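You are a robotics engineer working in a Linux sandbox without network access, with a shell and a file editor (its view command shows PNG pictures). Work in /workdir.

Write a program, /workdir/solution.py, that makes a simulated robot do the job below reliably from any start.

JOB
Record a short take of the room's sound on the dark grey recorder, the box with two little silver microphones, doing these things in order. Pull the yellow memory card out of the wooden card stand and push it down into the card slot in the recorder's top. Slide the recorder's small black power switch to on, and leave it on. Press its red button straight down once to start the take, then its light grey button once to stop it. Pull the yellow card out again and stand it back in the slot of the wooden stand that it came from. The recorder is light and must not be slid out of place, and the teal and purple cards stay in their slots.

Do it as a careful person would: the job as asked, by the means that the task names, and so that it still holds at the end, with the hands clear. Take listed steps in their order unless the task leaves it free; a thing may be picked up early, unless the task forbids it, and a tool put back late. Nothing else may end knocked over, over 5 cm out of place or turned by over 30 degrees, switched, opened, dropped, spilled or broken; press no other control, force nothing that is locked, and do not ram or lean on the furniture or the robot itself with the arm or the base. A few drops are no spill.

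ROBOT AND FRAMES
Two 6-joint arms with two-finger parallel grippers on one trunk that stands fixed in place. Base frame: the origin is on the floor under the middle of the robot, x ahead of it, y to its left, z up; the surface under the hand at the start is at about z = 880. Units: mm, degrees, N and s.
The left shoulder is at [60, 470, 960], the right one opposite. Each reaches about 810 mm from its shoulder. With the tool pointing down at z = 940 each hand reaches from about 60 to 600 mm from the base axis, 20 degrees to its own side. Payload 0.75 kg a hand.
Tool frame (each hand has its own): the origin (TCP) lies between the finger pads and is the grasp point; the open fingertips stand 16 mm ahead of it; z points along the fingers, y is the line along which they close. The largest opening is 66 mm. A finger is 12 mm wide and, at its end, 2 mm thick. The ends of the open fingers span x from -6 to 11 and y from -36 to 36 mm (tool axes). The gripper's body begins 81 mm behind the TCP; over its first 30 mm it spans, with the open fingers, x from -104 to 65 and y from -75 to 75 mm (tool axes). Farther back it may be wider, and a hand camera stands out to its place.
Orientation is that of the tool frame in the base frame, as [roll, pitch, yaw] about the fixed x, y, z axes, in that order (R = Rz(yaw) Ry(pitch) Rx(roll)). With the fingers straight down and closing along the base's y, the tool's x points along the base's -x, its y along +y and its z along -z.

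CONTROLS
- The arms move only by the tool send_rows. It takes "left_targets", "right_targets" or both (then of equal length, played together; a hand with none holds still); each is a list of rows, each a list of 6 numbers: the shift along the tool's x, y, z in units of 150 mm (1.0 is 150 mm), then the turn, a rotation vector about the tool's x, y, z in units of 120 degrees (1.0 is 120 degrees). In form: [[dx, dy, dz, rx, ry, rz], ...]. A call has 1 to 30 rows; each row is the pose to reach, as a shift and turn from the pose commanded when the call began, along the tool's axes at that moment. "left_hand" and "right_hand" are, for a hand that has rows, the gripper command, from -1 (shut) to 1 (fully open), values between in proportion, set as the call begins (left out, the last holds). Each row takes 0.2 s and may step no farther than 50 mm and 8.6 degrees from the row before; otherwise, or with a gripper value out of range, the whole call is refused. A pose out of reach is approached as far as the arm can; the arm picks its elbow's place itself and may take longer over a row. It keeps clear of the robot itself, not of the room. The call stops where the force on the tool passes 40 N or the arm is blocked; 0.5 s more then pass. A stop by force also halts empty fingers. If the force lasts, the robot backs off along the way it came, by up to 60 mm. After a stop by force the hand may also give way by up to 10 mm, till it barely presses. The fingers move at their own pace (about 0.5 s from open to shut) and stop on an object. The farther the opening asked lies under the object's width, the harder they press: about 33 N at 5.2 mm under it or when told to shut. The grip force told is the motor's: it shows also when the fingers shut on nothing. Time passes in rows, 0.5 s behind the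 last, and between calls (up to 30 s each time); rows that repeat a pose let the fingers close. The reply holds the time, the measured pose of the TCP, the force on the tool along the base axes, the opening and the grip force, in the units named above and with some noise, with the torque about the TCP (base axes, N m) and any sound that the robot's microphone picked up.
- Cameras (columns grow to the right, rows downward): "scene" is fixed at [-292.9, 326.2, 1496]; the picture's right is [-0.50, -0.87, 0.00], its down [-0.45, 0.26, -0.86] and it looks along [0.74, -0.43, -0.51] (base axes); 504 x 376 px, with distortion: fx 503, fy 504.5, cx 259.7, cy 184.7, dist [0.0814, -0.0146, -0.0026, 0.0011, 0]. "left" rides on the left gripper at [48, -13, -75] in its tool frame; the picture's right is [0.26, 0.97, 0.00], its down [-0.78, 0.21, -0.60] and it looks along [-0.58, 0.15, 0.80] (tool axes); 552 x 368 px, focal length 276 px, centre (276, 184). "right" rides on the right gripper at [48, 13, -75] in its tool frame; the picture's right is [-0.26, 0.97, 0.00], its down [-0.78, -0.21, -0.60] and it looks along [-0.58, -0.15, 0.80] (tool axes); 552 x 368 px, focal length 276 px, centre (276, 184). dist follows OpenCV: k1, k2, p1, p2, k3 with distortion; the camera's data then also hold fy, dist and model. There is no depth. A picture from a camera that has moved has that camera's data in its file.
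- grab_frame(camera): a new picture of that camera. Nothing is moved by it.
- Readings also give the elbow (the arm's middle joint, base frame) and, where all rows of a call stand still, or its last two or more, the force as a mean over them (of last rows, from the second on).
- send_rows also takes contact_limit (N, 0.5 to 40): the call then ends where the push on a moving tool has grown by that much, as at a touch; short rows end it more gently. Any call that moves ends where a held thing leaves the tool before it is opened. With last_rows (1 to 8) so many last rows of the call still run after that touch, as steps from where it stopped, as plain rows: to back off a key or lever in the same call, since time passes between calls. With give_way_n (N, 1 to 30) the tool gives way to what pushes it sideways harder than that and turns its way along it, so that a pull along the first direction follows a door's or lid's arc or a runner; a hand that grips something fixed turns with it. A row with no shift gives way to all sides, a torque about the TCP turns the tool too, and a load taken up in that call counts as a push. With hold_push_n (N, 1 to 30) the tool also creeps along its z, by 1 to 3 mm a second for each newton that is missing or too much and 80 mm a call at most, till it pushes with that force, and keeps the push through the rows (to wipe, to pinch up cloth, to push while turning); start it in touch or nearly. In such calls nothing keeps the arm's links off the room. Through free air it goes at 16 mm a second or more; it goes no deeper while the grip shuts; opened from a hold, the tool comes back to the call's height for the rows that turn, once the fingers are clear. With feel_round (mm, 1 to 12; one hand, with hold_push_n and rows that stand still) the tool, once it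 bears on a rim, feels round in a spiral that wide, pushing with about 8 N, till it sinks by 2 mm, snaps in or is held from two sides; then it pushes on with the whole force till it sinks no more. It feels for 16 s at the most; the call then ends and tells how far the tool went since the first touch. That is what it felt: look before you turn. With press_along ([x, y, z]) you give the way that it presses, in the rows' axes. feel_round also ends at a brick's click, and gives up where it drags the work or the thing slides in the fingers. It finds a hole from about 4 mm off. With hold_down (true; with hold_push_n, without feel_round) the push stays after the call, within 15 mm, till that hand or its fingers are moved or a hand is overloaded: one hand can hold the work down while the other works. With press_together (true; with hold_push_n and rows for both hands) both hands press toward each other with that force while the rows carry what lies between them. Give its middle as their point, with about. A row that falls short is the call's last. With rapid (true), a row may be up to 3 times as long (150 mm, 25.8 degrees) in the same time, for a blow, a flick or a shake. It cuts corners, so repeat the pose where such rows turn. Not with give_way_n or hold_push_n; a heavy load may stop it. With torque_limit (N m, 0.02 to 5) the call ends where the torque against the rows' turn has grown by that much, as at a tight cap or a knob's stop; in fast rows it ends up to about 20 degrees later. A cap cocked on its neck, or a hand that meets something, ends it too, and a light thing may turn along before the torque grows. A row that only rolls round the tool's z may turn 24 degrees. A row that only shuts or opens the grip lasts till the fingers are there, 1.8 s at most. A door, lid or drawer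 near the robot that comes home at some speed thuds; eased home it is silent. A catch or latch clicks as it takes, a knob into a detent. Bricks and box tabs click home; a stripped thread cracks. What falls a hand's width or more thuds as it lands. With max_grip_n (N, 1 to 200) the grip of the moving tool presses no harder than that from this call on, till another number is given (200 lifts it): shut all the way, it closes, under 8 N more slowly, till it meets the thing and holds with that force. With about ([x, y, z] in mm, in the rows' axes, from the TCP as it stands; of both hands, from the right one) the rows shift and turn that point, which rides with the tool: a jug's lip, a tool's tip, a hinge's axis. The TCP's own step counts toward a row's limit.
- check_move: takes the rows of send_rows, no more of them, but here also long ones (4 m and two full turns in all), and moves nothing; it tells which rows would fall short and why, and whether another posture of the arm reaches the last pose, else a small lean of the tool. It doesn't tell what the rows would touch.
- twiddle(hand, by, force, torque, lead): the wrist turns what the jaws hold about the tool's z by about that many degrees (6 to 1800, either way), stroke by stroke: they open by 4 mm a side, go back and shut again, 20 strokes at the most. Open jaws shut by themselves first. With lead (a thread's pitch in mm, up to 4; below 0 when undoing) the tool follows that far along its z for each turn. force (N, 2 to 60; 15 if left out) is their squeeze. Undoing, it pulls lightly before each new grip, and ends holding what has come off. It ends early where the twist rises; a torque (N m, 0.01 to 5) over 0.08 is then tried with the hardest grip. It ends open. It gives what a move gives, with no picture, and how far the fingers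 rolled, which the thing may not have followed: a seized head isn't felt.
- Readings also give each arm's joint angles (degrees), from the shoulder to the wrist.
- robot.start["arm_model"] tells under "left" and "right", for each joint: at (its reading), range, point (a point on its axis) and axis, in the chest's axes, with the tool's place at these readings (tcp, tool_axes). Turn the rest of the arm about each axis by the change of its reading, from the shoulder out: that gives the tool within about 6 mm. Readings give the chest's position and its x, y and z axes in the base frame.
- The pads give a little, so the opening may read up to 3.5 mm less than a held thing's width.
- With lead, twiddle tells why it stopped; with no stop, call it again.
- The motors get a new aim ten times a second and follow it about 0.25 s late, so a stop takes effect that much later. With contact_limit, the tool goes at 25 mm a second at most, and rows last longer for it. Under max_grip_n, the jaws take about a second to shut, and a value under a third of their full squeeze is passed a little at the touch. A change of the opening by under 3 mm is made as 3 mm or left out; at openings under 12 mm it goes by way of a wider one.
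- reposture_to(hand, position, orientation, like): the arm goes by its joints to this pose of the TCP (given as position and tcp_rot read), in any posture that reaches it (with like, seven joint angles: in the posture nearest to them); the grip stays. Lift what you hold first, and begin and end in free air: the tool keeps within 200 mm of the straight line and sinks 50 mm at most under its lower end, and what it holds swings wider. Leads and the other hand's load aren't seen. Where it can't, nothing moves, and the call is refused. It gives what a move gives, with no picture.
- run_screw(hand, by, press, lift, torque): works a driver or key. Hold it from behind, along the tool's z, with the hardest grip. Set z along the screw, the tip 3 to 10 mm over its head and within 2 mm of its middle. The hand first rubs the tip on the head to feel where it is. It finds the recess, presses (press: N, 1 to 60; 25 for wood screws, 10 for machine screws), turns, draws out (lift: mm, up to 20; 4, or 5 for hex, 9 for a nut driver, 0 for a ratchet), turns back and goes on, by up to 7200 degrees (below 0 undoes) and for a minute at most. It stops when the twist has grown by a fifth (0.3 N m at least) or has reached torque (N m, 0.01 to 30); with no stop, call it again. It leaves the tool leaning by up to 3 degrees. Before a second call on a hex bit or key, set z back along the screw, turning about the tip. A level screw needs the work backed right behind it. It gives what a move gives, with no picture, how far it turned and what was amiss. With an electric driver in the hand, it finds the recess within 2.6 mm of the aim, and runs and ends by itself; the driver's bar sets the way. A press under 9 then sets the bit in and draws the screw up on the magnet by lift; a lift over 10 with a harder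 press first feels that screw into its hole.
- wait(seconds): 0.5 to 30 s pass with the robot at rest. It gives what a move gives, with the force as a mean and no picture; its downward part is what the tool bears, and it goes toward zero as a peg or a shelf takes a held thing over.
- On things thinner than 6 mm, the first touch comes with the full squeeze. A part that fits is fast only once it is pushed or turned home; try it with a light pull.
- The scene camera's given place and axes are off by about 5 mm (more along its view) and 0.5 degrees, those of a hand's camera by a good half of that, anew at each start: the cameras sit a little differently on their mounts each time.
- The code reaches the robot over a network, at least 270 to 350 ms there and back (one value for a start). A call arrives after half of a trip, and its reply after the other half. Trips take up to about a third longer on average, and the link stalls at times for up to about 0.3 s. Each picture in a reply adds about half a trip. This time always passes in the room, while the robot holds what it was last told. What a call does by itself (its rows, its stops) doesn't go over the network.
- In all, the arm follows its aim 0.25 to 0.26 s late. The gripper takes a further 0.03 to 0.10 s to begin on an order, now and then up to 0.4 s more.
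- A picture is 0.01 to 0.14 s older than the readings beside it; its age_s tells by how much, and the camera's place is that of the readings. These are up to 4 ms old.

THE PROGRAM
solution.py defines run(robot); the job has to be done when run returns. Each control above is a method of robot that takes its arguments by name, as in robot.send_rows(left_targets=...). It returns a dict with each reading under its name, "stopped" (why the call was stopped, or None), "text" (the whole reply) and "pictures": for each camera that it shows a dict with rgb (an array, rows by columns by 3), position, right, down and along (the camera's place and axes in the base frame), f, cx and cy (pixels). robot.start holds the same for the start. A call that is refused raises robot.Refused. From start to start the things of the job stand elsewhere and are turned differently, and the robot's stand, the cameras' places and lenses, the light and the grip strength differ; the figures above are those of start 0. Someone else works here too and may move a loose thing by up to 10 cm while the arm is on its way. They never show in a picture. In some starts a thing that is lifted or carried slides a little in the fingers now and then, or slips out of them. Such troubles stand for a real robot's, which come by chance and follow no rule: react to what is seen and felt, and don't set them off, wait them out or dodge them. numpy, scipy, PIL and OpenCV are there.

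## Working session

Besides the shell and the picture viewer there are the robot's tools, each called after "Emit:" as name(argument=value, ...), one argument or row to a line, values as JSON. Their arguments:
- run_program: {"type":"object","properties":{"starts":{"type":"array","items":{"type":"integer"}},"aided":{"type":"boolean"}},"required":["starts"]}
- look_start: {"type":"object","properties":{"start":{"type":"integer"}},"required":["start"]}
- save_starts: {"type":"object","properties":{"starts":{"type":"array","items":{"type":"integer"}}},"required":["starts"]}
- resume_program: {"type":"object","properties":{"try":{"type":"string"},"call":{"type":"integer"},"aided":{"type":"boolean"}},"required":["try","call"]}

Start 0 reads:
clock: 0.0
left_position: [318.0, 272.4, 1093.6]
left_tcp_rot: [179.7, -0.3, -180.0]
left_wrist_force: [-0.2, 0.5, -0.7]
left_moment: [-0.03, 0.01, -0.02]
left_opening: 66.0
left_gripper_force: 0.0
left_joint angles: [37.5, -5.9, 0.0, 90.5, 0.0, 96.0, 37.4]
left_elbow: [82.1, 453.1, 1265.0]
right_position: [299.5, -470.1, 1037.2]
right_tcp_rot: [180.0, -0.4, 179.8]
right_wrist_force: [0.4, -1.1, 0.9]
right_moment: [0.02, -0.04, -0.03]
right_opening: 66.0
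right_gripper_force: 0.1
right_joint angles: [0.0, -22.2, 0.0, 116.6, 0.0, 86.0, 0.2]
right_elbow: [2.1, -470.1, 1259.9]
chest position: [-0.2, -0.0, 959.9]
chest axes: [[1.0, 0.0, 0.0], [0.0, 1.0, 0.0], [0.0, 0.0, 1.0]]
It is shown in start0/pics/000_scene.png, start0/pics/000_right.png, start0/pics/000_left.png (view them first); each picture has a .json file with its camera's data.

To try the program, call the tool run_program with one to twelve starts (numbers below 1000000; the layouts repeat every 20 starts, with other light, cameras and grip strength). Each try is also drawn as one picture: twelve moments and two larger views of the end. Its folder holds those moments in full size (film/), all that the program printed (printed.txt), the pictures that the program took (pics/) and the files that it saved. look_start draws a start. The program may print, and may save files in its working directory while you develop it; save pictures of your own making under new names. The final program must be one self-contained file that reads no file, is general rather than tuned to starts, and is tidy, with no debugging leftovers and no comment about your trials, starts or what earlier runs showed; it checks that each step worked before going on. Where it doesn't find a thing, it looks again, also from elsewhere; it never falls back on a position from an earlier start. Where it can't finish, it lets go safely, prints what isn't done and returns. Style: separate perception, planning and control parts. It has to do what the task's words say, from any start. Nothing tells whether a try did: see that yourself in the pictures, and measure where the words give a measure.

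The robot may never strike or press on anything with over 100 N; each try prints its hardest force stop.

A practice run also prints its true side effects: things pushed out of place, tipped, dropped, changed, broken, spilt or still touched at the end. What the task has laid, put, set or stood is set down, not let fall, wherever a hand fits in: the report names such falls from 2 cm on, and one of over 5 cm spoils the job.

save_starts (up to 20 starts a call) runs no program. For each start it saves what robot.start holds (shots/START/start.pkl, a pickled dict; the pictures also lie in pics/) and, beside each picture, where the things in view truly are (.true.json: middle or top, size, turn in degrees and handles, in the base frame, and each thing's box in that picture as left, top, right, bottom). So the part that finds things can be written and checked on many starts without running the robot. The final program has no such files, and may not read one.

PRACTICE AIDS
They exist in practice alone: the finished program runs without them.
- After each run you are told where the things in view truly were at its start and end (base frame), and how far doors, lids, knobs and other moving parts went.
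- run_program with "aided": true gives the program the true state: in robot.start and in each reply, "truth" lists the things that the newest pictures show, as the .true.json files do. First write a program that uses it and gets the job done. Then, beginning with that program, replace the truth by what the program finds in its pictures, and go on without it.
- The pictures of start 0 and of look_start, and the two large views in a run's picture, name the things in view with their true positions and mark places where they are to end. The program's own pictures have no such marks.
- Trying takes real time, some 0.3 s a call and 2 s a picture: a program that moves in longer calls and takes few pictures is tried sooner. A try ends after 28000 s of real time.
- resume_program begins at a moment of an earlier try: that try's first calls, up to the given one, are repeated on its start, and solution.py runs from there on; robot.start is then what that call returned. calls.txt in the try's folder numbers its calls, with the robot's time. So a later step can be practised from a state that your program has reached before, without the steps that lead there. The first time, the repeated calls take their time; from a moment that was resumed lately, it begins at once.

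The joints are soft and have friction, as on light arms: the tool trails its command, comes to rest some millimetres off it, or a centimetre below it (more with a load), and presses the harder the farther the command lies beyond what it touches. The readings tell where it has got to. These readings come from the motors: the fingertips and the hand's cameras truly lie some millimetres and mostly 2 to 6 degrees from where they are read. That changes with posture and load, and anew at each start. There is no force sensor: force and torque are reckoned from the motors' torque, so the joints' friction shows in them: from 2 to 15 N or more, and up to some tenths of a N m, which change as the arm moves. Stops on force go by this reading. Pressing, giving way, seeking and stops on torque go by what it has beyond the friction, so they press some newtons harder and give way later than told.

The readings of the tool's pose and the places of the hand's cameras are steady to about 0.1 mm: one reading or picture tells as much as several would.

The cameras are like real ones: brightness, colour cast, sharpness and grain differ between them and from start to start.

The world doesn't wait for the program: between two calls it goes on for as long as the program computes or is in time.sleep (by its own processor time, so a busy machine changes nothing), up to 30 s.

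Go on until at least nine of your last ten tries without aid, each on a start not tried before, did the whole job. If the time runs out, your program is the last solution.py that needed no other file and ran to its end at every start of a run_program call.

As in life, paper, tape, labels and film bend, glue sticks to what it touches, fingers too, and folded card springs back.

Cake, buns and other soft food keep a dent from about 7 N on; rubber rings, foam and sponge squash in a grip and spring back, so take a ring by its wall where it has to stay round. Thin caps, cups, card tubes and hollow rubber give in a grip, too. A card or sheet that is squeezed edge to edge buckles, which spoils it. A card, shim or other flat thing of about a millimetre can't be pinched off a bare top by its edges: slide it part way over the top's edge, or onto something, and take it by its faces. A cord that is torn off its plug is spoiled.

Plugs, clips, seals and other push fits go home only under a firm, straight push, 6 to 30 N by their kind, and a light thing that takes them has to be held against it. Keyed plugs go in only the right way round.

```bash
cd /workdir; ls -laR . | head -50; cat start0/pics/*.json; nproc; free -g; python3 -c "import cv2, scipy, numpy; print(cv2.__version__, scipy.__version__, numpy.__version__)"; pip list 2>/dev/null
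```

```text
.:
total 16
drwxr-xr-x  4 agent agent 4096 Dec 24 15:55 .
drwxr-xr-x 22 root  root  4096 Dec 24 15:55 ..
drwxr-xr-x  2 agent agent 4096 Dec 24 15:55 pics
drwxr-xr-x  3 agent agent 4096 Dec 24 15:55 start0

./pics:
total 8
drwxr-xr-x 2 agent agent 4096 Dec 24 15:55 .
drwxr-xr-x 4 agent agent 4096 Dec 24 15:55 ..

./start0:
total 12
drwxr-xr-x 3 agent agent 4096 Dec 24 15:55 .
drwxr-xr-x 4 agent agent 4096 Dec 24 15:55 ..
drwxr-xr-x 2 agent agent 4096 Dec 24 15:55 pics

./start0/pics:
total 828
drwxr-xr-x 2 agent agent   4096 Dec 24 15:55 .
drwxr-xr-x 3 agent agent   4096 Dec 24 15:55 ..
-rw-r--r-- 1 agent agent    195 Jan  1  1970 000_left.json
-rw-r--r-- 1 agent agent 215817 Jan  1  1970 000_left.png
-rw-r--r-- 1 agent agent    198 Jan  1  1970 000_right.json
-rw-r--r-- 1 agent agent 331554 Jan  1  1970 000_right.png
-rw-r--r-- 1 agent agent    277 Jan  1  1970 000_scene.json
-rw-r--r-- 1 agent agent 277491 Jan  1  1970 000_scene.png
{"position": [269.5, 258.6, 1169.1], "right": [-0.2575, 0.9663, 0.006], "down": [0.7786, 0.2038, 0.5936], "along": [0.5723, 0.1575, -0.8048], "f": 276.3, "cx": 276.0, "cy": 184.0, "age_s": 0.038}{"position": [252.0, -457.3, 1110.8], "right": [0.2584, 0.9661, -0.0024], "down": [0.7798, -0.207, 0.5909], "along": [0.5703, -0.1546, -0.8069], "f": 276.3, "cx": 276.0, "cy": 184.0, "age_s": 0.047}{"position": [-292.9, 326.2, 1496.0], "right": [-0.4974, -0.8675, 0.0], "down": [-0.4453, 0.2553, -0.8582], "along": [0.7445, -0.4269, -0.5133], "f": 503.0, "cx": 259.7, "cy": 184.7, "fy": 504.5, "dist": [0.0814, -0.0146, -0.0026, 0.0011, 0], "model": "radial", "age_s": 0.035}2
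               total        used        free      shared  buff/cache   available
Mem:               3           0           3           0           0           3
Swap:              0           0           0
4.12.0 1.16.1 2.3.5
```

View /workdir/start0/pics/000_scene.png

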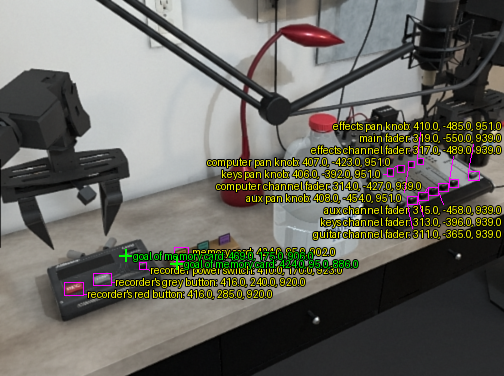

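View /workdir/start0/pics/000_right.png

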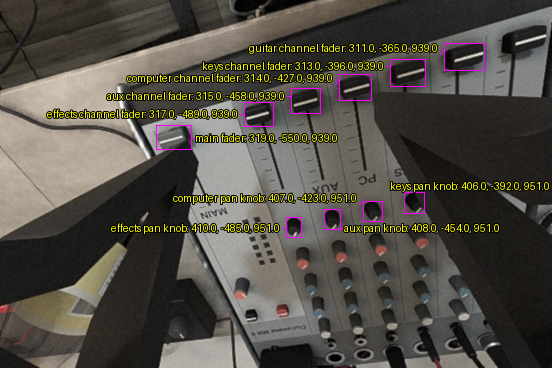

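View /workdir/start0/pics/000_left.png

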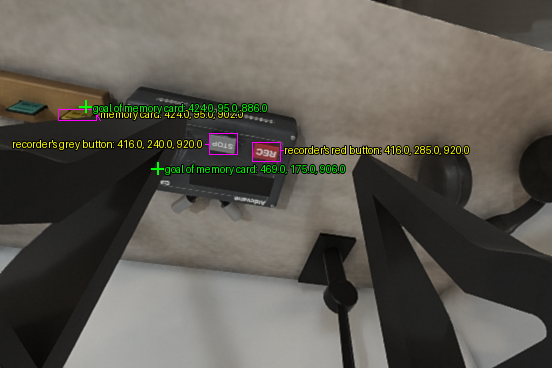

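Emit:
save_starts(
  starts=[0,1,2,3,4,5,6,7,8,9,10,11,12,13,14,15,16,17,18,19],
)

```text
shots/0: start.pkl, pics/000_scene.true.json, pics/000_right.true.json, pics/000_left.true.json
shots/1: start.pkl, pics/000_scene.true.json, pics/000_right.true.json, pics/000_left.true.json
shots/2: start.pkl, pics/000_scene.true.json, pics/000_right.true.json, pics/000_left.true.json
shots/3: start.pkl, pics/000_scene.true.json, pics/000_right.true.json, pics/000_left.true.json
shots/4: start.pkl, pics/000_scene.true.json, pics/000_right.true.json, pics/000_left.true.json
shots/5: start.pkl, pics/000_scene.true.json, pics/000_right.true.json, pics/000_left.true.json
shots/6: start.pkl, pics/000_scene.true.json, pics/000_right.true.json, pics/000_left.true.json
shots/7: start.pkl, pics/000_scene.true.json, pics/000_right.true.json, pics/000_left.true.json
shots/8: start.pkl, pics/000_scene.true.json, pics/000_right.true.json, pics/000_left.true.json
shots/9: start.pkl, pics/000_scene.true.json, pics/000_right.true.json, pics/000_left.true.json
shots/10: start.pkl, pics/000_scene.true.json, pics/000_right.true.json, pics/000_left.true.json
shots/11: start.pkl, pics/000_scene.true.json, pics/000_right.true.json, pics/000_left.true.json
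shots/12: start.pkl, pics/000_scene.true.json, pics/000_right.true.json, pics/000_left.true.json
shots/13: start.pkl, pics/000_scene.true.json, pics/000_right.true.json, pics/000_left.true.json
shots/14: start.pkl, pics/000_scene.true.json, pics/000_right.true.json, pics/000_left.true.json
shots/15: start.pkl, pics/000_scene.true.json, pics/000_right.true.json, pics/000_left.true.json
shots/16: start.pkl, pics/000_scene.true.json, pics/000_right.true.json, pics/000_left.true.json
shots/17: start.pkl, pics/000_scene.true.json, pics/000_right.true.json, pics/000_left.true.json
shots/18: start.pkl, pics/000_scene.true.json, pics/000_right.true.json, pics/000_left.true.json
shots/19: start.pkl, pics/000_scene.true.json, pics/000_right.true.json, pics/000_left.true.json
```

```bash
cd /workdir; ls -R shots/0; for c in scene left right; do echo; echo $c; cat shots/0/pics/000_$c.true.json; done; python3 -c "
import pickle
s=pickle.load(open('shots/0/start.pkl','rb'))
for k,v in s.items():
    if k=='pictures':
        for c,p in v.items(): print(c,{a:(b if a!='rgb' else b.shape) for a,b in p.items()})
    else: print(repr(k),v)
"
```

```text
shots/0:
pics
start.pkl

shots/0/pics:
000_left.json
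000_left.png
000_left.true.json
000_right.json
000_right.png
000_right.true.json
000_scene.json
000_scene.png
000_scene.true.json

scene
{"time_s": 0.0, "things": [{"name": "memory card", "centre": [424.0, 95.0, 902.0], "size": [24.0, 2.0, 32.0], "yaw": -90.0, "tilt": 0, "foot_top_z": [886.0, 918.0], "box": [174, 247, 188, 261]}, {"name": "recorder's card slot", "top": [469.0, 175.0, 906.0], "size": [26.0, 4.0], "yaw": -90.0}, {"name": "recorder power switch", "centre": [410.0, 170.0, 923.0], "moves": "slides", "axis": [1.0, 0.0, 0.0], "now": 0.0, "shut_open": [0.0, 12.0], "box": [139, 262, 146, 269]}, {"name": "recorder's red button", "centre": [416.0, 285.0, 920.0], "moves": "slides", "axis": [0.0, 0.0, -1.0], "now": -0.0, "shut_open": [0.0, 2.0], "box": [64, 282, 83, 295]}, {"name": "recorder's grey button", "centre": [416.0, 240.0, 920.0], "moves": "slides", "axis": [0.0, 0.0, -1.0], "now": -0.0, "shut_open": [0.0, 2.0], "box": [93, 273, 111, 285]}, {"name": "card stand's left slot", "top": [424.0, 95.0, 886.0], "size": [26.0, 4.0], "yaw": -90.0}, {"name": "aux channel fader", "centre": [315.0, -458.0, 939.0], "moves": "slides", "axis": [0.99, 0.04, 0.14], "now": -0.0, "shut_open": [0.0, 56.0], "box": [438, 183, 448, 191]}, {"name": "effects channel fader", "centre": [317.0, -489.0, 939.0], "moves": "slides", "axis": [0.99, 0.04, 0.14], "now": -0.0, "shut_open": [0.0, 56.0], "box": [449, 179, 458, 187]}, {"name": "computer channel fader", "centre": [314.0, -427.0, 939.0], "moves": "slides", "axis": [0.99, 0.04, 0.14], "now": -0.0, "shut_open": [0.0, 56.0], "box": [428, 187, 438, 195]}, {"name": "keys channel fader", "centre": [313.0, -396.0, 939.0], "moves": "slides", "axis": [0.99, 0.04, 0.14], "now": -0.0, "shut_open": [0.0, 56.0], "box": [418, 192, 428, 200]}, {"name":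 "main fader", "centre": [319.0, -550.0, 939.0], "moves": "slides", "axis": [0.99, 0.04, 0.14], "now": -0.0, "shut_open": [0.0, 56.0], "box": [468, 171, 479, 180]}, {"name": "aux pan knob", "centre": [408.0, -454.0, 951.0], "handles": [[408.0, -454.0, 952.0]], "moves": "turns", "axis": [0.14, 0.01, -0.99], "pivot": [409.0, -454.0, 946.0], "now": 135.0, "shut_open": [0.0, 270.0], "box": [408, 161, 414, 167]}, {"name": "effects pan knob", "centre": [410.0, -485.0, 951.0], "handles": [[410.0, -485.0, 952.0]], "moves": "turns", "axis": [0.14, 0.01, -0.99], "pivot": [410.0, -485.0, 946.0], "now": 135.0, "shut_open": [0.0, 270.0], "box": [417, 158, 423, 164]}, {"name": "guitar channel fader", "centre": [311.0, -365.0, 939.0], "moves": "slides", "axis": [0.99, 0.04, 0.14], "now": -0.0, "shut_open": [0.0, 56.0], "box": [407, 196, 417, 204]}, {"name": "computer pan knob", "centre": [407.0, -423.0, 951.0], "handles": [[407.0, -423.0, 952.0]], "moves": "turns", "axis": [0.14, 0.01, -0.99], "pivot": [408.0, -423.0, 946.0], "now": 135.0, "shut_open": [0.0, 270.0], "box": [397, 165, 404, 172]}, {"name": "keys pan knob", "centre": [406.0, -392.0, 951.0], "handles": [[406.0, -392.0, 952.0]], "moves": "turns", "axis": [0.14, 0.01, -0.99], "pivot": [406.0, -392.0, 946.0], "now": 135.0, "shut_open": [0.0, 270.0], "box": [387, 168, 393, 176]}]}
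left
{"time_s": 0.0, "things": [{"name": "memory card", "centre": [424.0, 95.0, 902.0], "size": [24.0, 2.0, 32.0], "yaw": -90.0, "tilt": 0, "foot_top_z": [886.0, 918.0], "box": [58, 109, 96, 120]}, {"name": "recorder's card slot", "top": [469.0, 175.0, 906.0], "size": [26.0, 4.0], "yaw": -90.0}, {"name": "recorder power switch", "centre": [410.0, 170.0, 923.0], "moves": "slides", "axis": [1.0, 0.0, 0.0], "now": 0.0, "shut_open": [0.0, 12.0]}, {"name": "recorder's red button", "centre": [416.0, 285.0, 920.0], "moves": "slides", "axis": [0.0, 0.0, -1.0], "now": -0.0, "shut_open": [0.0, 2.0], "box": [252, 142, 280, 161]}, {"name": "recorder's grey button", "centre": [416.0, 240.0, 920.0], "moves": "slides", "axis": [0.0, 0.0, -1.0], "now": -0.0, "shut_open": [0.0, 2.0], "box": [209, 133, 237, 154]}, {"name": "card stand's left slot", "top": [424.0, 95.0, 886.0], "size": [26.0, 4.0], "yaw": -90.0}, {"name": "aux channel fader", "centre": [315.0, -458.0, 939.0], "moves": "slides", "axis": [0.99, 0.04, 0.14], "now": -0.0, "shut_open": [0.0, 56.0]}, {"name": "effects channel fader", "centre": [317.0, -489.0, 939.0], "moves": "slides", "axis": [0.99, 0.04, 0.14], "now": -0.0, "shut_open": [0.0, 56.0]}, {"name": "computer channel fader", "centre": [314.0, -427.0, 939.0], "moves": "slides", "axis": [0.99, 0.04, 0.14], "now": -0.0, "shut_open": [0.0, 56.0]}, {"name": "keys channel fader", "centre": [313.0, -396.0, 939.0], "moves": "slides", "axis": [0.99, 0.04, 0.14], "now": -0.0, "shut_open": [0.0, 56.0]}, {"name": "main fader", "centre": [319.0, -550.0, 939.0], "moves": "slides", "axis": [0.99, 0.04, 0.14], "now": -0.0, "shut_open": [0.0, 56.0]}, {"name": "aux pan knob", "centre": [408.0, -454.0, 951.0], "handles": [[408.0, -454.0, 952.0]], "moves": "turns", "axis": [0.14, 0.01,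 -0.99], "pivot": [409.0, -454.0, 946.0], "now": 135.0, "shut_open": [0.0, 270.0]}, {"name": "effects pan knob", "centre": [410.0, -485.0, 951.0], "handles": [[410.0, -485.0, 952.0]], "moves": "turns", "axis": [0.14, 0.01, -0.99], "pivot": [410.0, -485.0, 946.0], "now": 135.0, "shut_open": [0.0, 270.0]}, {"name": "guitar channel fader", "centre": [311.0, -365.0, 939.0], "moves": "slides", "axis": [0.99, 0.04, 0.14], "now": -0.0, "shut_open": [0.0, 56.0]}, {"name": "computer pan knob", "centre": [407.0, -423.0, 951.0], "handles": [[407.0, -423.0, 952.0]], "moves": "turns", "axis": [0.14, 0.01, -0.99], "pivot": [408.0, -423.0, 946.0], "now": 135.0, "shut_open": [0.0, 270.0]}, {"name": "keys pan knob", "centre": [406.0, -392.0, 951.0], "handles": [[406.0, -392.0, 952.0]], "moves": "turns", "axis": [0.14, 0.01, -0.99], "pivot": [406.0, -392.0, 946.0], "now": 135.0, "shut_open": [0.0, 270.0]}]}
right
{"time_s": 0.0, "things": [{"name": "memory card", "centre": [424.0, 95.0, 902.0], "size": [24.0, 2.0, 32.0], "yaw": -90.0, "tilt": 0, "foot_top_z": [886.0, 918.0]}, {"name": "recorder's card slot", "top": [469.0, 175.0, 906.0], "size": [26.0, 4.0], "yaw": -90.0}, {"name": "recorder power switch", "centre": [410.0, 170.0, 923.0], "moves": "slides", "axis": [1.0, 0.0, 0.0], "now": 0.0, "shut_open": [0.0, 12.0]}, {"name": "recorder's red button", "centre": [416.0, 285.0, 920.0], "moves": "slides", "axis": [0.0, 0.0, -1.0], "now": -0.0, "shut_open": [0.0, 2.0]}, {"name": "recorder's grey button", "centre": [416.0, 240.0, 920.0], "moves": "slides", "axis": [0.0, 0.0, -1.0], "now": -0.0, "shut_open": [0.0, 2.0]}, {"name": "card stand's left slot", "top": [424.0, 95.0, 886.0], "size": [26.0, 4.0], "yaw": -90.0}, {"name": "aux channel fader", "centre": [315.0, -458.0, 939.0], "moves": "slides",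 "axis": [0.99, 0.04, 0.14], "now": -0.0, "shut_open": [0.0, 56.0], "box": [291, 88, 320, 113]}, {"name": "effects channel fader", "centre": [317.0, -489.0, 939.0], "moves": "slides", "axis": [0.99, 0.04, 0.14], "now": -0.0, "shut_open": [0.0, 56.0], "box": [244, 102, 273, 126]}, {"name": "computer channel fader", "centre": [314.0, -427.0, 939.0], "moves": "slides", "axis": [0.99, 0.04, 0.14], "now": -0.0, "shut_open": [0.0, 56.0], "box": [339, 74, 371, 100]}, {"name": "keys channel fader", "centre": [313.0, -396.0, 939.0], "moves": "slides", "axis": [0.99, 0.04, 0.14], "now": -0.0, "shut_open": [0.0, 56.0], "box": [390, 59, 425, 86]}, {"name": "main fader", "centre": [319.0, -550.0, 939.0], "moves": "slides", "axis": [0.99, 0.04, 0.14], "now": -0.0, "shut_open": [0.0, 56.0], "box": [156, 125, 191, 149]}, {"name": "aux pan knob", "centre": [408.0, -454.0, 951.0], "handles": [[408.0, -454.0, 952.0]], "moves": "turns", "axis": [0.14, 0.01, -0.99], "pivot": [409.0, -454.0, 946.0], "now": 135.0, "shut_open": [0.0, 270.0], "box": [324, 209, 340, 229]}, {"name": "effects pan knob", "centre": [410.0, -485.0, 951.0], "handles": [[410.0, -485.0, 952.0]], "moves": "turns", "axis": [0.14, 0.01, -0.99], "pivot": [410.0, -485.0, 946.0], "now": 135.0, "shut_open": [0.0, 270.0], "box": [286, 217, 301, 237]}, {"name": "guitar channel fader", "centre": [311.0, -365.0, 939.0], "moves": "slides", "axis": [0.99, 0.04, 0.14], "now": -0.0, "shut_open": [0.0, 56.0], "box": [444, 43, 484, 70]}, {"name": "computer pan knob", "centre": [407.0, -423.0, 951.0], "handles": [[407.0, -423.0, 952.0]], "moves": "turns", "axis": [0.14, 0.01, -0.99], "pivot": [408.0, -423.0, 946.0], "now": 135.0, "shut_open": [0.0, 270.0], "box": [363, 201, 382, 221]}, {"name": "keys pan knob", "centre": [406.0, -392.0, 951.0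], "handles": [[406.0, -392.0, 952.0]], "moves": "turns", "axis": [0.14, 0.01, -0.99], "pivot": [406.0, -392.0, 946.0], "now": 135.0, "shut_open": [0.0, 270.0], "box": [404, 192, 424, 213]}]}'stopped' None
'text' clock: 0.0
left_position: [318.0, 272.4, 1093.6]
left_tcp_rot: [179.7, -0.3, -180.0]
left_wrist_force: [-0.2, 0.5, -0.7]
left_moment: [-0.03, 0.01, -0.02]
left_opening: 66.0
left_gripper_force: 0.0
left_joint angles: [37.5, -5.9, 0.0, 90.5, 0.0, 96.0, 37.4]
left_elbow: [82.1, 453.1, 1265.0]
right_position: [299.5, -470.1, 1037.2]
right_tcp_rot: [180.0, -0.4, 179.8]
right_wrist_force: [0.4, -1.1, 0.9]
right_moment: [0.02, -0.04, -0.03]
right_opening: 66.0
right_gripper_force: 0.1
right_joint angles: [0.0, -22.2, 0.0, 116.6, 0.0, 86.0, 0.2]
right_elbow: [2.1, -470.1, 1259.9]
chest position: [-0.2, -0.0, 959.9]
chest axes: [[1.0, 0.0, 0.0], [0.0, 1.0, 0.0], [0.0, 0.0, 1.0]]
'clock' 0.0
'left_position' [318.0, 272.4, 1093.6]
'left_tcp_rot' [179.7, -0.3, -180.0]
'left_wrist_force' [-0.2, 0.5, -0.7]
'left_moment' [-0.03, 0.01, -0.02]
'left_opening' 66.0
'left_gripper_force' 0.0
'left_joint angles' [37.5, -5.9, 0.0, 90.5, 0.0, 96.0, 37.4]
'left_elbow' [82.1, 453.1, 1265.0]
'right_position' [299.5, -470.1, 1037.2]
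'right_tcp_rot' [180.0, -0.4, 179.8]
'right_wrist_force' [0.4, -1.1, 0.9]
'right_moment' [0.02, -0.04, -0.03]
'right_opening' 66.0
'right_gripper_force' 0.1
'right_joint angles' [0.0, -22.2, 0.0, 116.6, 0.0, 86.0, 0.2]
'right_elbow' [2.1, -470.1, 1259.9]
'chest position' [-0.2, -0.0, 959.9]
'chest axes' [[1.0, 0.0, 0.0], [0.0, 1.0, 0.0], [0.0, 0.0, 1.0]]
scene {'position': array([-292.9,  326.2, 1496. ]), 'right': array([-0.4974, -0.8675,  0.    ]), 'down': array([-0.4453,  0.2553, -0.8582]), 'along': array([ 0.7445, -0.4269, -0.5133]), 'f': 503.0, 'cx': 259.7, 'cy': 184.7, 'fy': 504.5, 'dist': array([ 0.0814, -0.0146, -0.0026,  0.0011,  0.    ]), 'model': 'radial', 'age_s': 0.035, 'rgb': (376, 504, 3)}
right {'position': array([ 252. , -457.3, 1110.8]), 'right': array([ 0.2584,  0.9661, -0.0024]), 'down': array([ 0.7798, -0.207 ,  0.5909]), 'along': array([ 0.5703, -0.1546, -0.8069]), 'f': 276.3, 'cx': 276.0, 'cy': 184.0, 'age_s': 0.047, 'rgb': (368, 552, 3)}
left {'position': array([ 269.5,  258.6, 1169.1]), 'right': array([-0.2575,  0.9663,  0.006 ]), 'down': array([0.7786, 0.2038, 0.5936]), 'along': array([ 0.5723,  0.1575, -0.8048]), 'f': 276.3, 'cx': 276.0, 'cy': 184.0, 'age_s': 0.038, 'rgb': (368, 552, 3)}
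'arm_model' {'left': {'at': [37.49, -5.95, 0.0, 90.46, -0.03, 95.96, 37.42], 'range': [[-175.0, 175.0], [-104.0, 70.0], [0.0, 0.0], [2.0, 178.0], [-175.0, 175.0], [-105.0, 126.0], [-175.0, 175.0]], 'point': [[60.0, 470.0, -48.0], [60.0, 470.0, 0.0], [60.0, 470.0, 0.0], [82.3, 452.9, 304.6], [240.3, 331.7, 323.7], [319.3, 271.1, 333.2], [318.7, 271.7, 228.5]], 'axis': [[0.0, 0.0, -1.0], [0.6086, 0.7935, 0.0], [0.0, 0.0, 0.0], [0.6086, 0.7935, 0.0], [-0.7899, 0.6058, -0.0956], [0.6085, 0.7935, 0.0006], [0.0061, -0.0054, 1.0]], 'slides': [False, False, False, False, False, False, False], 'tcp': [318.1, 272.2, 133.5], 'tool_axes': [[-1.0, 0.0004, 0.0053], [0.0004, 1.0, 0.0054], [-0.0053, 0.0054, -1.0]]}, 'right': {'at': [-0.02, -22.19, 0.0, 116.65, -0.01, 86.03, 0.18], 'range': [[-175.0, 175.0], [-104.0, 70.0], [0.0, 0.0], [2.0, 178.0], [-175.0, 175.0], [-105.0, 126.0], [-175.0, 175.0]], 'point': [[60.0, -470.0, -48.1], [60.0, -470.0, 0.0], [60.0, -470.0, 0.0], [1.8, -470.0, 300.3], [201.2, -470.0, 284.7], [300.9, -470.1, 276.9], [300.0, -470.1, 172.2]], 'axis': [[0.0, 0.0, 1.0], [0.0003, 1.0, 0.0], [0.0, 0.0, 0.0], [0.0003, 1.0, 0.0], [0.997, -0.0003, -0.0777], [0.0003, 1.0, -0.0001], [-0.0085, -0.0001, -1.0]], 'slides': [False, False, False, False, False, False, False], 'tcp': [299.3, -470.1, 77.2], 'tool_axes': [[-1.0, 0.0042, 0.0077], [0.0042, 1.0, -0.0002], [-0.0077, -0.0001, -1.0]]}}
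```

```bash
cd /workdir; mkdir -p tools; cat > tools/sheet.py <<'E'
import pickle, json, numpy as np, cv2
for cam in ['scene','left','right']:
    ims=[]
    for i in range(20):
        s=pickle.load(open(f'shots/{i}/start.pkl','rb'))
        im=s['pictures'][cam]['rgb'][:,:,::-1].copy()
        cv2.putText(im,str(i),(5,25),0,0.9,(0,255,0),2)
        ims.append(im)
    for k in range(2):
        sub=ims[k*12:k*12+12]
        while len(sub)%4: sub.append(sub[0]*0)
        cv2.imwrite(f'pics/sheet_{cam}{k}.png',np.vstack([np.hstack(sub[r:r+4]) for r in range(0,len(sub),4)]))
for i in range(20):
    s=pickle.load(open(f'shots/{i}/start.pkl','rb'))
    print(i,s['left_position'],s['left_tcp_rot'],s['right_position'],s['chest position'],s['pictures']['scene']['position'], s['pictures']['left']['f'], s['pictures']['left'].get('dist'))
    seen={}
    for cam in ['scene','left','right']:
        for t in json.load(open(f'shots/{i}/pics/000_{cam}.true.json'))['things']:
            if 'fader' in t['name'] or 'knob' in t['name']: continue
            seen[t['name']]=t
    for n,t in seen.items():
        print('    ',n,t.get('centre',t.get('top')),t.get('yaw',''),t.get('axis',''),t.get('size',''),t.get('shut_open',''),t.get('now',''))
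E
python3 tools/sheet.py
```

```text
0 [318.0, 272.4, 1093.6] [179.7, -0.3, -180.0] [299.5, -470.1, 1037.2] [-0.2, -0.0, 959.9] [-292.9  326.2 1496. ] 276.3 None
     memory card [424.0, 95.0, 902.0] -90.0  [24.0, 2.0, 32.0]  
     recorder's card slot [469.0, 175.0, 906.0] -90.0  [26.0, 4.0]  
     recorder power switch [410.0, 170.0, 923.0]  [1.0, 0.0, 0.0]  [0.0, 12.0] 0.0
     recorder's red button [416.0, 285.0, 920.0]  [0.0, 0.0, -1.0]  [0.0, 2.0] -0.0
     recorder's grey button [416.0, 240.0, 920.0]  [0.0, 0.0, -1.0]  [0.0, 2.0] -0.0
     card stand's left slot [424.0, 95.0, 886.0] -90.0  [26.0, 4.0]  
1 [360.5, 294.0, 1092.6] [179.7, -0.6, 180.0] [377.0, -586.2, 1157.0] [0.0, 0.0, 960.1] [ 192.4 -679.4 1769.2] 276.3 None
     memory card [443.0, 45.0, 902.0] -90.0  [24.0, 2.0, 32.0]  
     recorder's card slot [488.0, 125.0, 906.0] -90.0  [26.0, 4.0]  
     recorder power switch [429.0, 120.0, 923.0]  [1.0, 0.0, 0.0]  [0.0, 12.0] 0.0
     recorder's red button [435.0, 235.0, 920.0]  [0.0, 0.0, -1.0]  [0.0, 2.0] -0.0
     recorder's grey button [435.0, 190.0, 920.0]  [0.0, 0.0, -1.0]  [0.0, 2.0] -0.0
     card stand's left slot [443.0, 45.0, 886.0] -90.0  [26.0, 4.0]  
     lid [430.0, -744.0, 1058.0] -68.0  [33.0, 33.0, 16.0]  
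     guitar lead [570.0, -459.0, 1152.0]     
2 [332.2, 422.2, 1119.6] [179.8, -0.5, 180.0] [377.1, -585.4, 1157.3] [-0.1, 0.0, 959.8] [-126.1  393.4 1863. ] 276.3 None
     memory card [276.0, 45.0, 902.0] -90.0  [24.0, 2.0, 32.0]  
     recorder's card slot [321.0, 125.0, 906.0] -90.0  [26.0, 4.0]  
     recorder power switch [262.0, 120.0, 923.0]  [1.0, 0.0, 0.0]  [0.0, 12.0] 0.0
     recorder's red button [268.0, 235.0, 920.0]  [0.0, 0.0, -1.0]  [0.0, 2.0] -0.0
     recorder's grey button [268.0, 190.0, 920.0]  [0.0, 0.0, -1.0]  [0.0, 2.0] -0.0
     card stand's left slot [276.0, 45.0, 886.0] -90.0  [26.0, 4.0]  
     lid [380.0, -744.0, 1058.0] -68.0  [33.0, 33.0, 16.0]  
     guitar lead [520.0, -459.0, 1152.0]     
     phantom power switch [454.0, -566.0, 964.0]  [0.99, 0.04, 0.14]  [0.0, 12.0] -0.0
     mixer power switch [456.0, -598.0, 964.0]  [0.99, 0.04, 0.14]  [0.0, 12.0] -0.0
3 [329.6, 258.6, 1092.3] [179.5, -0.5, -180.0] [377.1, -585.8, 1157.4] [0.2, 0.0, 960.0] [-918.5  471.9 1900.8] 276.3 None
     memory card [435.0, 45.0, 902.0] -90.0  [24.0, 2.0, 32.0]  
     recorder's card slot [480.0, 125.0, 906.0] -90.0  [26.0, 4.0]  
     recorder's red button [427.0, 235.0, 920.0]  [0.0, 0.0, -1.0]  [0.0, 2.0] -0.0
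     recorder's grey button [427.0, 190.0, 920.0]  [0.0, 0.0, -1.0]  [0.0, 2.0] -0.0
     card stand's left slot [435.0, 45.0, 886.0] -90.0  [26.0, 4.0]  
     lid [380.0, -744.0, 1058.0] -68.0  [33.0, 33.0, 16.0]  
     guitar lead [520.0, -459.0, 1152.0]     
     mixer power switch [456.0, -598.0, 964.0]  [0.99, 0.04, 0.14]  [0.0, 12.0] -0.0
     phantom power switch [454.0, -566.0, 964.0]  [0.99, 0.04, 0.14]  [0.0, 12.0] -0.0
4 [310.8, 280.4, 1166.8] [179.6, -0.5, 179.9] [286.1, -552.1, 1158.5] [-0.1, -0.1, 960.0] [ 385.6  429.8 1732.9] 276.3 None
     memory card [476.0, 45.0, 902.0] -90.0  [24.0, 2.0, 32.0]  
     recorder's card slot [521.0, 125.0, 906.0] -90.0  [26.0, 4.0]  
     recorder power switch [462.0, 120.0, 923.0]  [1.0, 0.0, 0.0]  [0.0, 12.0] 0.0
     recorder's red button [468.0, 235.0, 920.0]  [0.0, 0.0, -1.0]  [0.0, 2.0] -0.0
     recorder's grey button [468.0, 190.0, 920.0]  [0.0, 0.0, -1.0]  [0.0, 2.0] -0.0
     card stand's left slot [476.0, 45.0, 886.0] -90.0  [26.0, 4.0]  
5 [283.7, 212.7, 1129.6] [179.6, -0.3, -180.0] [285.9, -552.5, 1158.4] [-0.1, 0.0, 960.1] [ -186.8 -1038.5  1789.1] 276.3 None
     memory card [359.0, 45.0, 902.0] -90.0  [24.0, 2.0, 32.0]  
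     recorder's card slot [404.0, 125.0, 906.0] -90.0  [26.0, 4.0]  
     recorder power switch [345.0, 120.0, 923.0]  [1.0, 0.0, 0.0]  [0.0, 12.0] 0.0
     recorder's red button [351.0, 235.0, 920.0]  [0.0, 0.0, -1.0]  [0.0, 2.0] -0.0
     recorder's grey button [351.0, 190.0, 920.0]  [0.0, 0.0, -1.0]  [0.0, 2.0] -0.0
     card stand's left slot [359.0, 45.0, 886.0] -90.0  [26.0, 4.0]  
     desk recorder [403.0, 180.0, 899.0] -90.0  [170.0, 158.0, 38.0]  
6 [312.0, 461.8, 1133.8] [180.0, -0.5, 179.9] [376.8, -586.0, 1157.5] [-0.0, -0.0, 959.9] [-317.7  295.2 1766.6] 276.3 None
     memory card [370.0, 111.0, 902.0] -90.0  [24.0, 2.0, 32.0]  
     recorder's card slot [415.0, 191.0, 906.0] -90.0  [26.0, 4.0]  
     recorder power switch [356.0, 186.0, 923.0]  [1.0, 0.0, 0.0]  [0.0, 12.0] 0.0
     recorder's red button [362.0, 301.0, 920.0]  [0.0, 0.0, -1.0]  [0.0, 2.0] -0.0
     recorder's grey button [362.0, 256.0, 920.0]  [0.0, 0.0, -1.0]  [0.0, 2.0] -0.0
     card stand's left slot [370.0, 111.0, 886.0] -90.0  [26.0, 4.0]  
     lid [430.0, -744.0, 1058.0] -68.0  [33.0, 33.0, 16.0]  
     mixer power switch [506.0, -598.0, 964.0]  [0.99, 0.04, 0.14]  [0.0, 12.0] -0.0
     phantom power switch [504.0, -566.0, 964.0]  [0.99, 0.04, 0.14]  [0.0, 12.0] -0.0
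     guitar lead [570.0, -459.0, 1152.0]     
7 [394.1, 331.7, 1092.9] [179.8, -0.6, 179.9] [286.2, -551.9, 1158.0] [-0.1, -0.2, 960.0] [ 438.9 -789.2 1686.3] 276.3 None
     memory card [543.0, 45.0, 902.0] -90.0  [24.0, 2.0, 32.0]  
     recorder's card slot [588.0, 125.0, 906.0] -90.0  [26.0, 4.0]  
     recorder power switch [529.0, 120.0, 923.0]  [1.0, 0.0, 0.0]  [0.0, 12.0] 0.0
     recorder's red button [535.0, 235.0, 920.0]  [0.0, 0.0, -1.0]  [0.0, 2.0] -0.0
     recorder's grey button [535.0, 190.0, 920.0]  [0.0, 0.0, -1.0]  [0.0, 2.0] -0.0
     card stand's left slot [543.0, 45.0, 886.0] -90.0  [26.0, 4.0]  
     headphones [490.0, 520.0, 917.0] -70.0  [165.0, 183.0, 73.0]  
8 [321.0, 268.0, 1093.1] [179.7, -0.5, 179.9] [376.7, -587.1, 1157.0] [-0.1, -0.1, 960.0] [-154.9  242.3 1683.7] 276.3 None
     memory card [436.0, 45.0, 902.0] -90.0  [24.0, 2.0, 32.0]  
     recorder's card slot [481.0, 125.0, 906.0] -90.0  [26.0, 4.0]  
     recorder power switch [422.0, 120.0, 923.0]  [1.0, 0.0, 0.0]  [0.0, 12.0] 0.0
     recorder's red button [428.0, 235.0, 920.0]  [0.0, 0.0, -1.0]  [0.0, 2.0] -0.0
     recorder's grey button [428.0, 190.0, 920.0]  [0.0, 0.0, -1.0]  [0.0, 2.0] -0.0
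     card stand's left slot [436.0, 45.0, 886.0] -90.0  [26.0, 4.0]  
     lid [430.0, -744.0, 1058.0] -68.0  [33.0, 33.0, 16.0]  
     guitar lead [570.0, -459.0, 1152.0]     
     phantom power switch [504.0, -566.0, 964.0]  [0.99, 0.04, 0.14]  [0.0, 12.0] -0.0
9 [262.4, 326.0, 1179.9] [179.7, -0.3, -180.0] [376.9, -586.1, 1157.3] [0.1, 0.0, 959.9] [-139.7  311.7 1759.5] 276.3 None
     memory card [370.0, 115.0, 902.0] -90.0  [24.0, 2.0, 32.0]  
     recorder's card slot [415.0, 195.0, 906.0] -90.0  [26.0, 4.0]  
     recorder power switch [356.0, 190.0, 923.0]  [1.0, 0.0, 0.0]  [0.0, 12.0] 0.0
     recorder's red button [362.0, 305.0, 920.0]  [0.0, 0.0, -1.0]  [0.0, 2.0] -0.0
     recorder's grey button [362.0, 260.0, 920.0]  [0.0, 0.0, -1.0]  [0.0, 2.0] -0.0
     card stand's left slot [370.0, 115.0, 886.0] -90.0  [26.0, 4.0]  
     lid [430.0, -744.0, 1058.0] -68.0  [33.0, 33.0, 16.0]  
     guitar lead [570.0, -459.0, 1152.0]     
     phantom power switch [504.0, -566.0, 964.0]  [0.99, 0.04, 0.14]  [0.0, 12.0] -0.0
     mixer power switch [506.0, -598.0, 964.0]  [0.99, 0.04, 0.14]  [0.0, 12.0] -0.0
10 [321.7, 470.0, 1150.9] [180.0, -0.5, 179.9] [376.9, -585.4, 1157.6] [0.1, -0.2, 959.9] [-501.4  298.1 1640.2] 276.3 None
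     memory card [320.0, 110.0, 902.0] -90.0  [24.0, 2.0, 32.0]  
     recorder's card slot [365.0, 190.0, 906.0] -90.0  [26.0, 4.0]  
     recorder power switch [306.0, 185.0, 923.0]  [1.0, 0.0, 0.0]  [0.0, 12.0] 0.0
     recorder's red button [312.0, 300.0, 920.0]  [0.0, 0.0, -1.0]  [0.0, 2.0] -0.0
     recorder's grey button [312.0, 255.0, 920.0]  [0.0, 0.0, -1.0]  [0.0, 2.0] -0.0
     card stand's left slot [320.0, 110.0, 886.0] -90.0  [26.0, 4.0]  
     lid [380.0, -744.0, 1058.0] -68.0  [33.0, 33.0, 16.0]  
     guitar lead [520.0, -459.0, 1152.0]     
     mixer power switch [456.0, -598.0, 964.0]  [0.99, 0.04, 0.14]  [0.0, 12.0] -0.0
     phantom power switch [454.0, -566.0, 964.0]  [0.99, 0.04, 0.14]  [0.0, 12.0] -0.0
11 [301.5, 185.9, 1092.4] [179.5, -0.4, 179.9] [376.8, -586.8, 1157.3] [0.0, -0.0, 959.9] [-473.2  493.5 1652.3] 276.3 None
     memory card [500.0, 45.0, 902.0] -90.0  [24.0, 2.0, 32.0]  
     recorder's card slot [545.0, 125.0, 906.0] -90.0  [26.0, 4.0]  
     recorder power switch [486.0, 120.0, 923.0]  [1.0, 0.0, 0.0]  [0.0, 12.0] 0.0
     recorder's red button [492.0, 235.0, 920.0]  [0.0, 0.0, -1.0]  [0.0, 2.0] -0.0
     recorder's grey button [492.0, 190.0, 920.0]  [0.0, 0.0, -1.0]  [0.0, 2.0] -0.0
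     card stand's left slot [500.0, 45.0, 886.0] -90.0  [26.0, 4.0]  
     lid [380.0, -744.0, 1058.0] -68.0  [33.0, 33.0, 16.0]  
     guitar lead [520.0, -459.0, 1152.0]     
     mixer power switch [456.0, -598.0, 964.0]  [0.99, 0.04, 0.14]  [0.0, 12.0] -0.0
     phantom power switch [454.0, -566.0, 964.0]  [0.99, 0.04, 0.14]  [0.0, 12.0] -0.0
12 [346.0, 234.7, 1092.7] [179.7, -0.5, -180.0] [286.1, -551.8, 1158.6] [-0.1, 0.0, 959.8] [-229.7  244.3 1588.4] 276.3 None
     memory card [452.0, 45.0, 902.0] -90.0  [24.0, 2.0, 32.0]  
     recorder's card slot [497.0, 125.0, 906.0] -90.0  [26.0, 4.0]  
     recorder power switch [438.0, 120.0, 923.0]  [1.0, 0.0, 0.0]  [0.0, 12.0] 0.0
     recorder's red button [444.0, 235.0, 920.0]  [0.0, 0.0, -1.0]  [0.0, 2.0] -0.0
     recorder's grey button [444.0, 190.0, 920.0]  [0.0, 0.0, -1.0]  [0.0, 2.0] -0.0
     card stand's left slot [452.0, 45.0, 886.0] -90.0  [26.0, 4.0]  
     desk recorder [496.0, 180.0, 899.0] -90.0  [170.0, 158.0, 38.0]  
13 [333.4, 253.3, 1093.3] [179.6, -0.4, 179.9] [376.7, -586.1, 1157.5] [-0.0, 0.1, 960.1] [ 516.8  332.1 1776.1] 276.3 None
     recorder's card slot [507.0, 125.0, 906.0] -90.0  [26.0, 4.0]  
     recorder power switch [448.0, 120.0, 923.0]  [1.0, 0.0, 0.0]  [0.0, 12.0] 0.0
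     recorder's red button [454.0, 235.0, 920.0]  [0.0, 0.0, -1.0]  [0.0, 2.0] -0.0
     recorder's grey button [454.0, 190.0, 920.0]  [0.0, 0.0, -1.0]  [0.0, 2.0] -0.0
     card stand's left slot [462.0, 45.0, 886.0] -90.0  [26.0, 4.0]  
     lid [380.0, -744.0, 1058.0] -68.0  [33.0, 33.0, 16.0]  
     guitar lead [520.0, -459.0, 1152.0]     
     phantom power switch [454.0, -566.0, 964.0]  [0.99, 0.04, 0.14]  [0.0, 12.0] -0.0
     mixer power switch [456.0, -598.0, 964.0]  [0.99, 0.04, 0.14]  [0.0, 12.0] -0.0
14 [359.5, 418.1, 1093.8] [-180.0, -0.5, 179.9] [299.3, -469.8, 1037.5] [0.1, -0.1, 959.9] [-169.1  284.9 1770. ] 276.3 None
     memory card [370.0, 159.0, 902.0] -90.0  [24.0, 2.0, 32.0]  
     recorder's card slot [415.0, 239.0, 906.0] -90.0  [26.0, 4.0]  
     recorder power switch [356.0, 234.0, 923.0]  [1.0, 0.0, 0.0]  [0.0, 12.0] 0.0
     recorder's red button [362.0, 349.0, 920.0]  [0.0, 0.0, -1.0]  [0.0, 2.0] -0.0
     recorder's grey button [362.0, 304.0, 920.0]  [0.0, 0.0, -1.0]  [0.0, 2.0] -0.0
     card stand's left slot [370.0, 159.0, 886.0] -90.0  [26.0, 4.0]  
15 [312.6, 278.2, 1153.5] [179.7, -0.5, 180.0] [299.1, -469.4, 1037.4] [-0.1, 0.0, 960.1] [-186.6  285.7 1583.5] 276.3 None
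     memory card [487.0, 95.0, 902.0] -90.0  [24.0, 2.0, 32.0]  
     recorder's card slot [532.0, 175.0, 906.0] -90.0  [26.0, 4.0]  
     recorder power switch [473.0, 170.0, 923.0]  [1.0, 0.0, 0.0]  [0.0, 12.0] 0.0
     recorder's red button [479.0, 285.0, 920.0]  [0.0, 0.0, -1.0]  [0.0, 2.0] -0.0
     recorder's grey button [479.0, 240.0, 920.0]  [0.0, 0.0, -1.0]  [0.0, 2.0] -0.0
     card stand's left slot [487.0, 95.0, 886.0] -90.0  [26.0, 4.0]  
16 [407.1, 350.8, 1092.8] [179.8, -0.6, 179.9] [286.1, -551.6, 1158.3] [0.0, -0.1, 960.0] [  75.8  433.5 1743.2] 276.3 None
     memory card [484.0, 45.0, 902.0] -90.0  [24.0, 2.0, 32.0]  
     recorder's card slot [529.0, 125.0, 906.0] -90.0  [26.0, 4.0]  
     recorder power switch [470.0, 120.0, 923.0]  [1.0, 0.0, 0.0]  [0.0, 12.0] 0.0
     recorder's red button [476.0, 235.0, 920.0]  [0.0, 0.0, -1.0]  [0.0, 2.0] -0.0
     recorder's grey button [476.0, 190.0, 920.0]  [0.0, 0.0, -1.0]  [0.0, 2.0] -0.0
     card stand's left slot [484.0, 45.0, 886.0] -90.0  [26.0, 4.0]  
     headphones [490.0, 520.0, 917.0] -70.0  [165.0, 183.0, 73.0]  
     desk recorder [528.0, 180.0, 899.0] -90.0  [170.0, 158.0, 38.0]  
17 [340.4, 242.9, 1093.0] [179.7, -0.5, 179.9] [377.2, -585.5, 1157.1] [-0.1, 0.0, 960.0] [ 386.3  393.2 1750.3] 276.3 None
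     memory card [526.0, 45.0, 902.0] -90.0  [24.0, 2.0, 32.0]  
     recorder's card slot [571.0, 125.0, 906.0] -90.0  [26.0, 4.0]  
     recorder power switch [512.0, 120.0, 923.0]  [1.0, 0.0, 0.0]  [0.0, 12.0] 0.0
     recorder's red button [518.0, 235.0, 920.0]  [0.0, 0.0, -1.0]  [0.0, 2.0] -0.0
     recorder's grey button [518.0, 190.0, 920.0]  [0.0, 0.0, -1.0]  [0.0, 2.0] -0.0
     card stand's left slot [526.0, 45.0, 886.0] -90.0  [26.0, 4.0]  
     lid [430.0, -744.0, 1058.0] -68.0  [33.0, 33.0, 16.0]  
     guitar lead [570.0, -459.0, 1152.0]     
     phantom power switch [504.0, -566.0, 964.0]  [0.99, 0.04, 0.14]  [0.0, 12.0] -0.0
     mixer power switch [506.0, -598.0, 964.0]  [0.99, 0.04, 0.14]  [0.0, 12.0] -0.0
18 [334.1, 332.7, 1114.3] [179.8, -0.4, 179.9] [299.2, -470.4, 1037.2] [0.1, 0.2, 960.3] [-131.8  365.3 1591.5] 276.3 None
     memory card [488.0, 95.0, 902.0] -90.0  [24.0, 2.0, 32.0]  
     recorder's card slot [533.0, 175.0, 906.0] -90.0  [26.0, 4.0]  
     recorder power switch [474.0, 170.0, 923.0]  [1.0, 0.0, 0.0]  [0.0, 12.0] 0.0
     recorder's red button [480.0, 285.0, 920.0]  [0.0, 0.0, -1.0]  [0.0, 2.0] -0.0
     recorder's grey button [480.0, 240.0, 920.0]  [0.0, 0.0, -1.0]  [0.0, 2.0] -0.0
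     card stand's left slot [488.0, 95.0, 886.0] -90.0  [26.0, 4.0]  
19 [387.1, 373.6, 1092.6] [179.8, -0.6, -180.0] [377.3, -585.6, 1156.8] [0.1, -0.1, 960.1] [-478.9  169.7 1668.9] 276.3 None
     memory card [281.0, 45.0, 902.0] -90.0  [24.0, 2.0, 32.0]  
     recorder's card slot [326.0, 125.0, 906.0] -90.0  [26.0, 4.0]  
     recorder power switch [267.0, 120.0, 923.0]  [1.0, 0.0, 0.0]  [0.0, 12.0] 0.0
     recorder's red button [273.0, 235.0, 920.0]  [0.0, 0.0, -1.0]  [0.0, 2.0] -0.0
     recorder's grey button [273.0, 190.0, 920.0]  [0.0, 0.0, -1.0]  [0.0, 2.0] -0.0
     card stand's left slot [281.0, 45.0, 886.0] -90.0  [26.0, 4.0]  
     lid [380.0, -744.0, 1058.0] -68.0  [33.0, 33.0, 16.0]  
     phantom power switch [454.0, -566.0, 964.0]  [0.99, 0.04, 0.14]  [0.0, 12.0] -0.0
     mixer power switch [456.0, -598.0, 964.0]  [0.99, 0.04, 0.14]  [0.0, 12.0] -0.0
```

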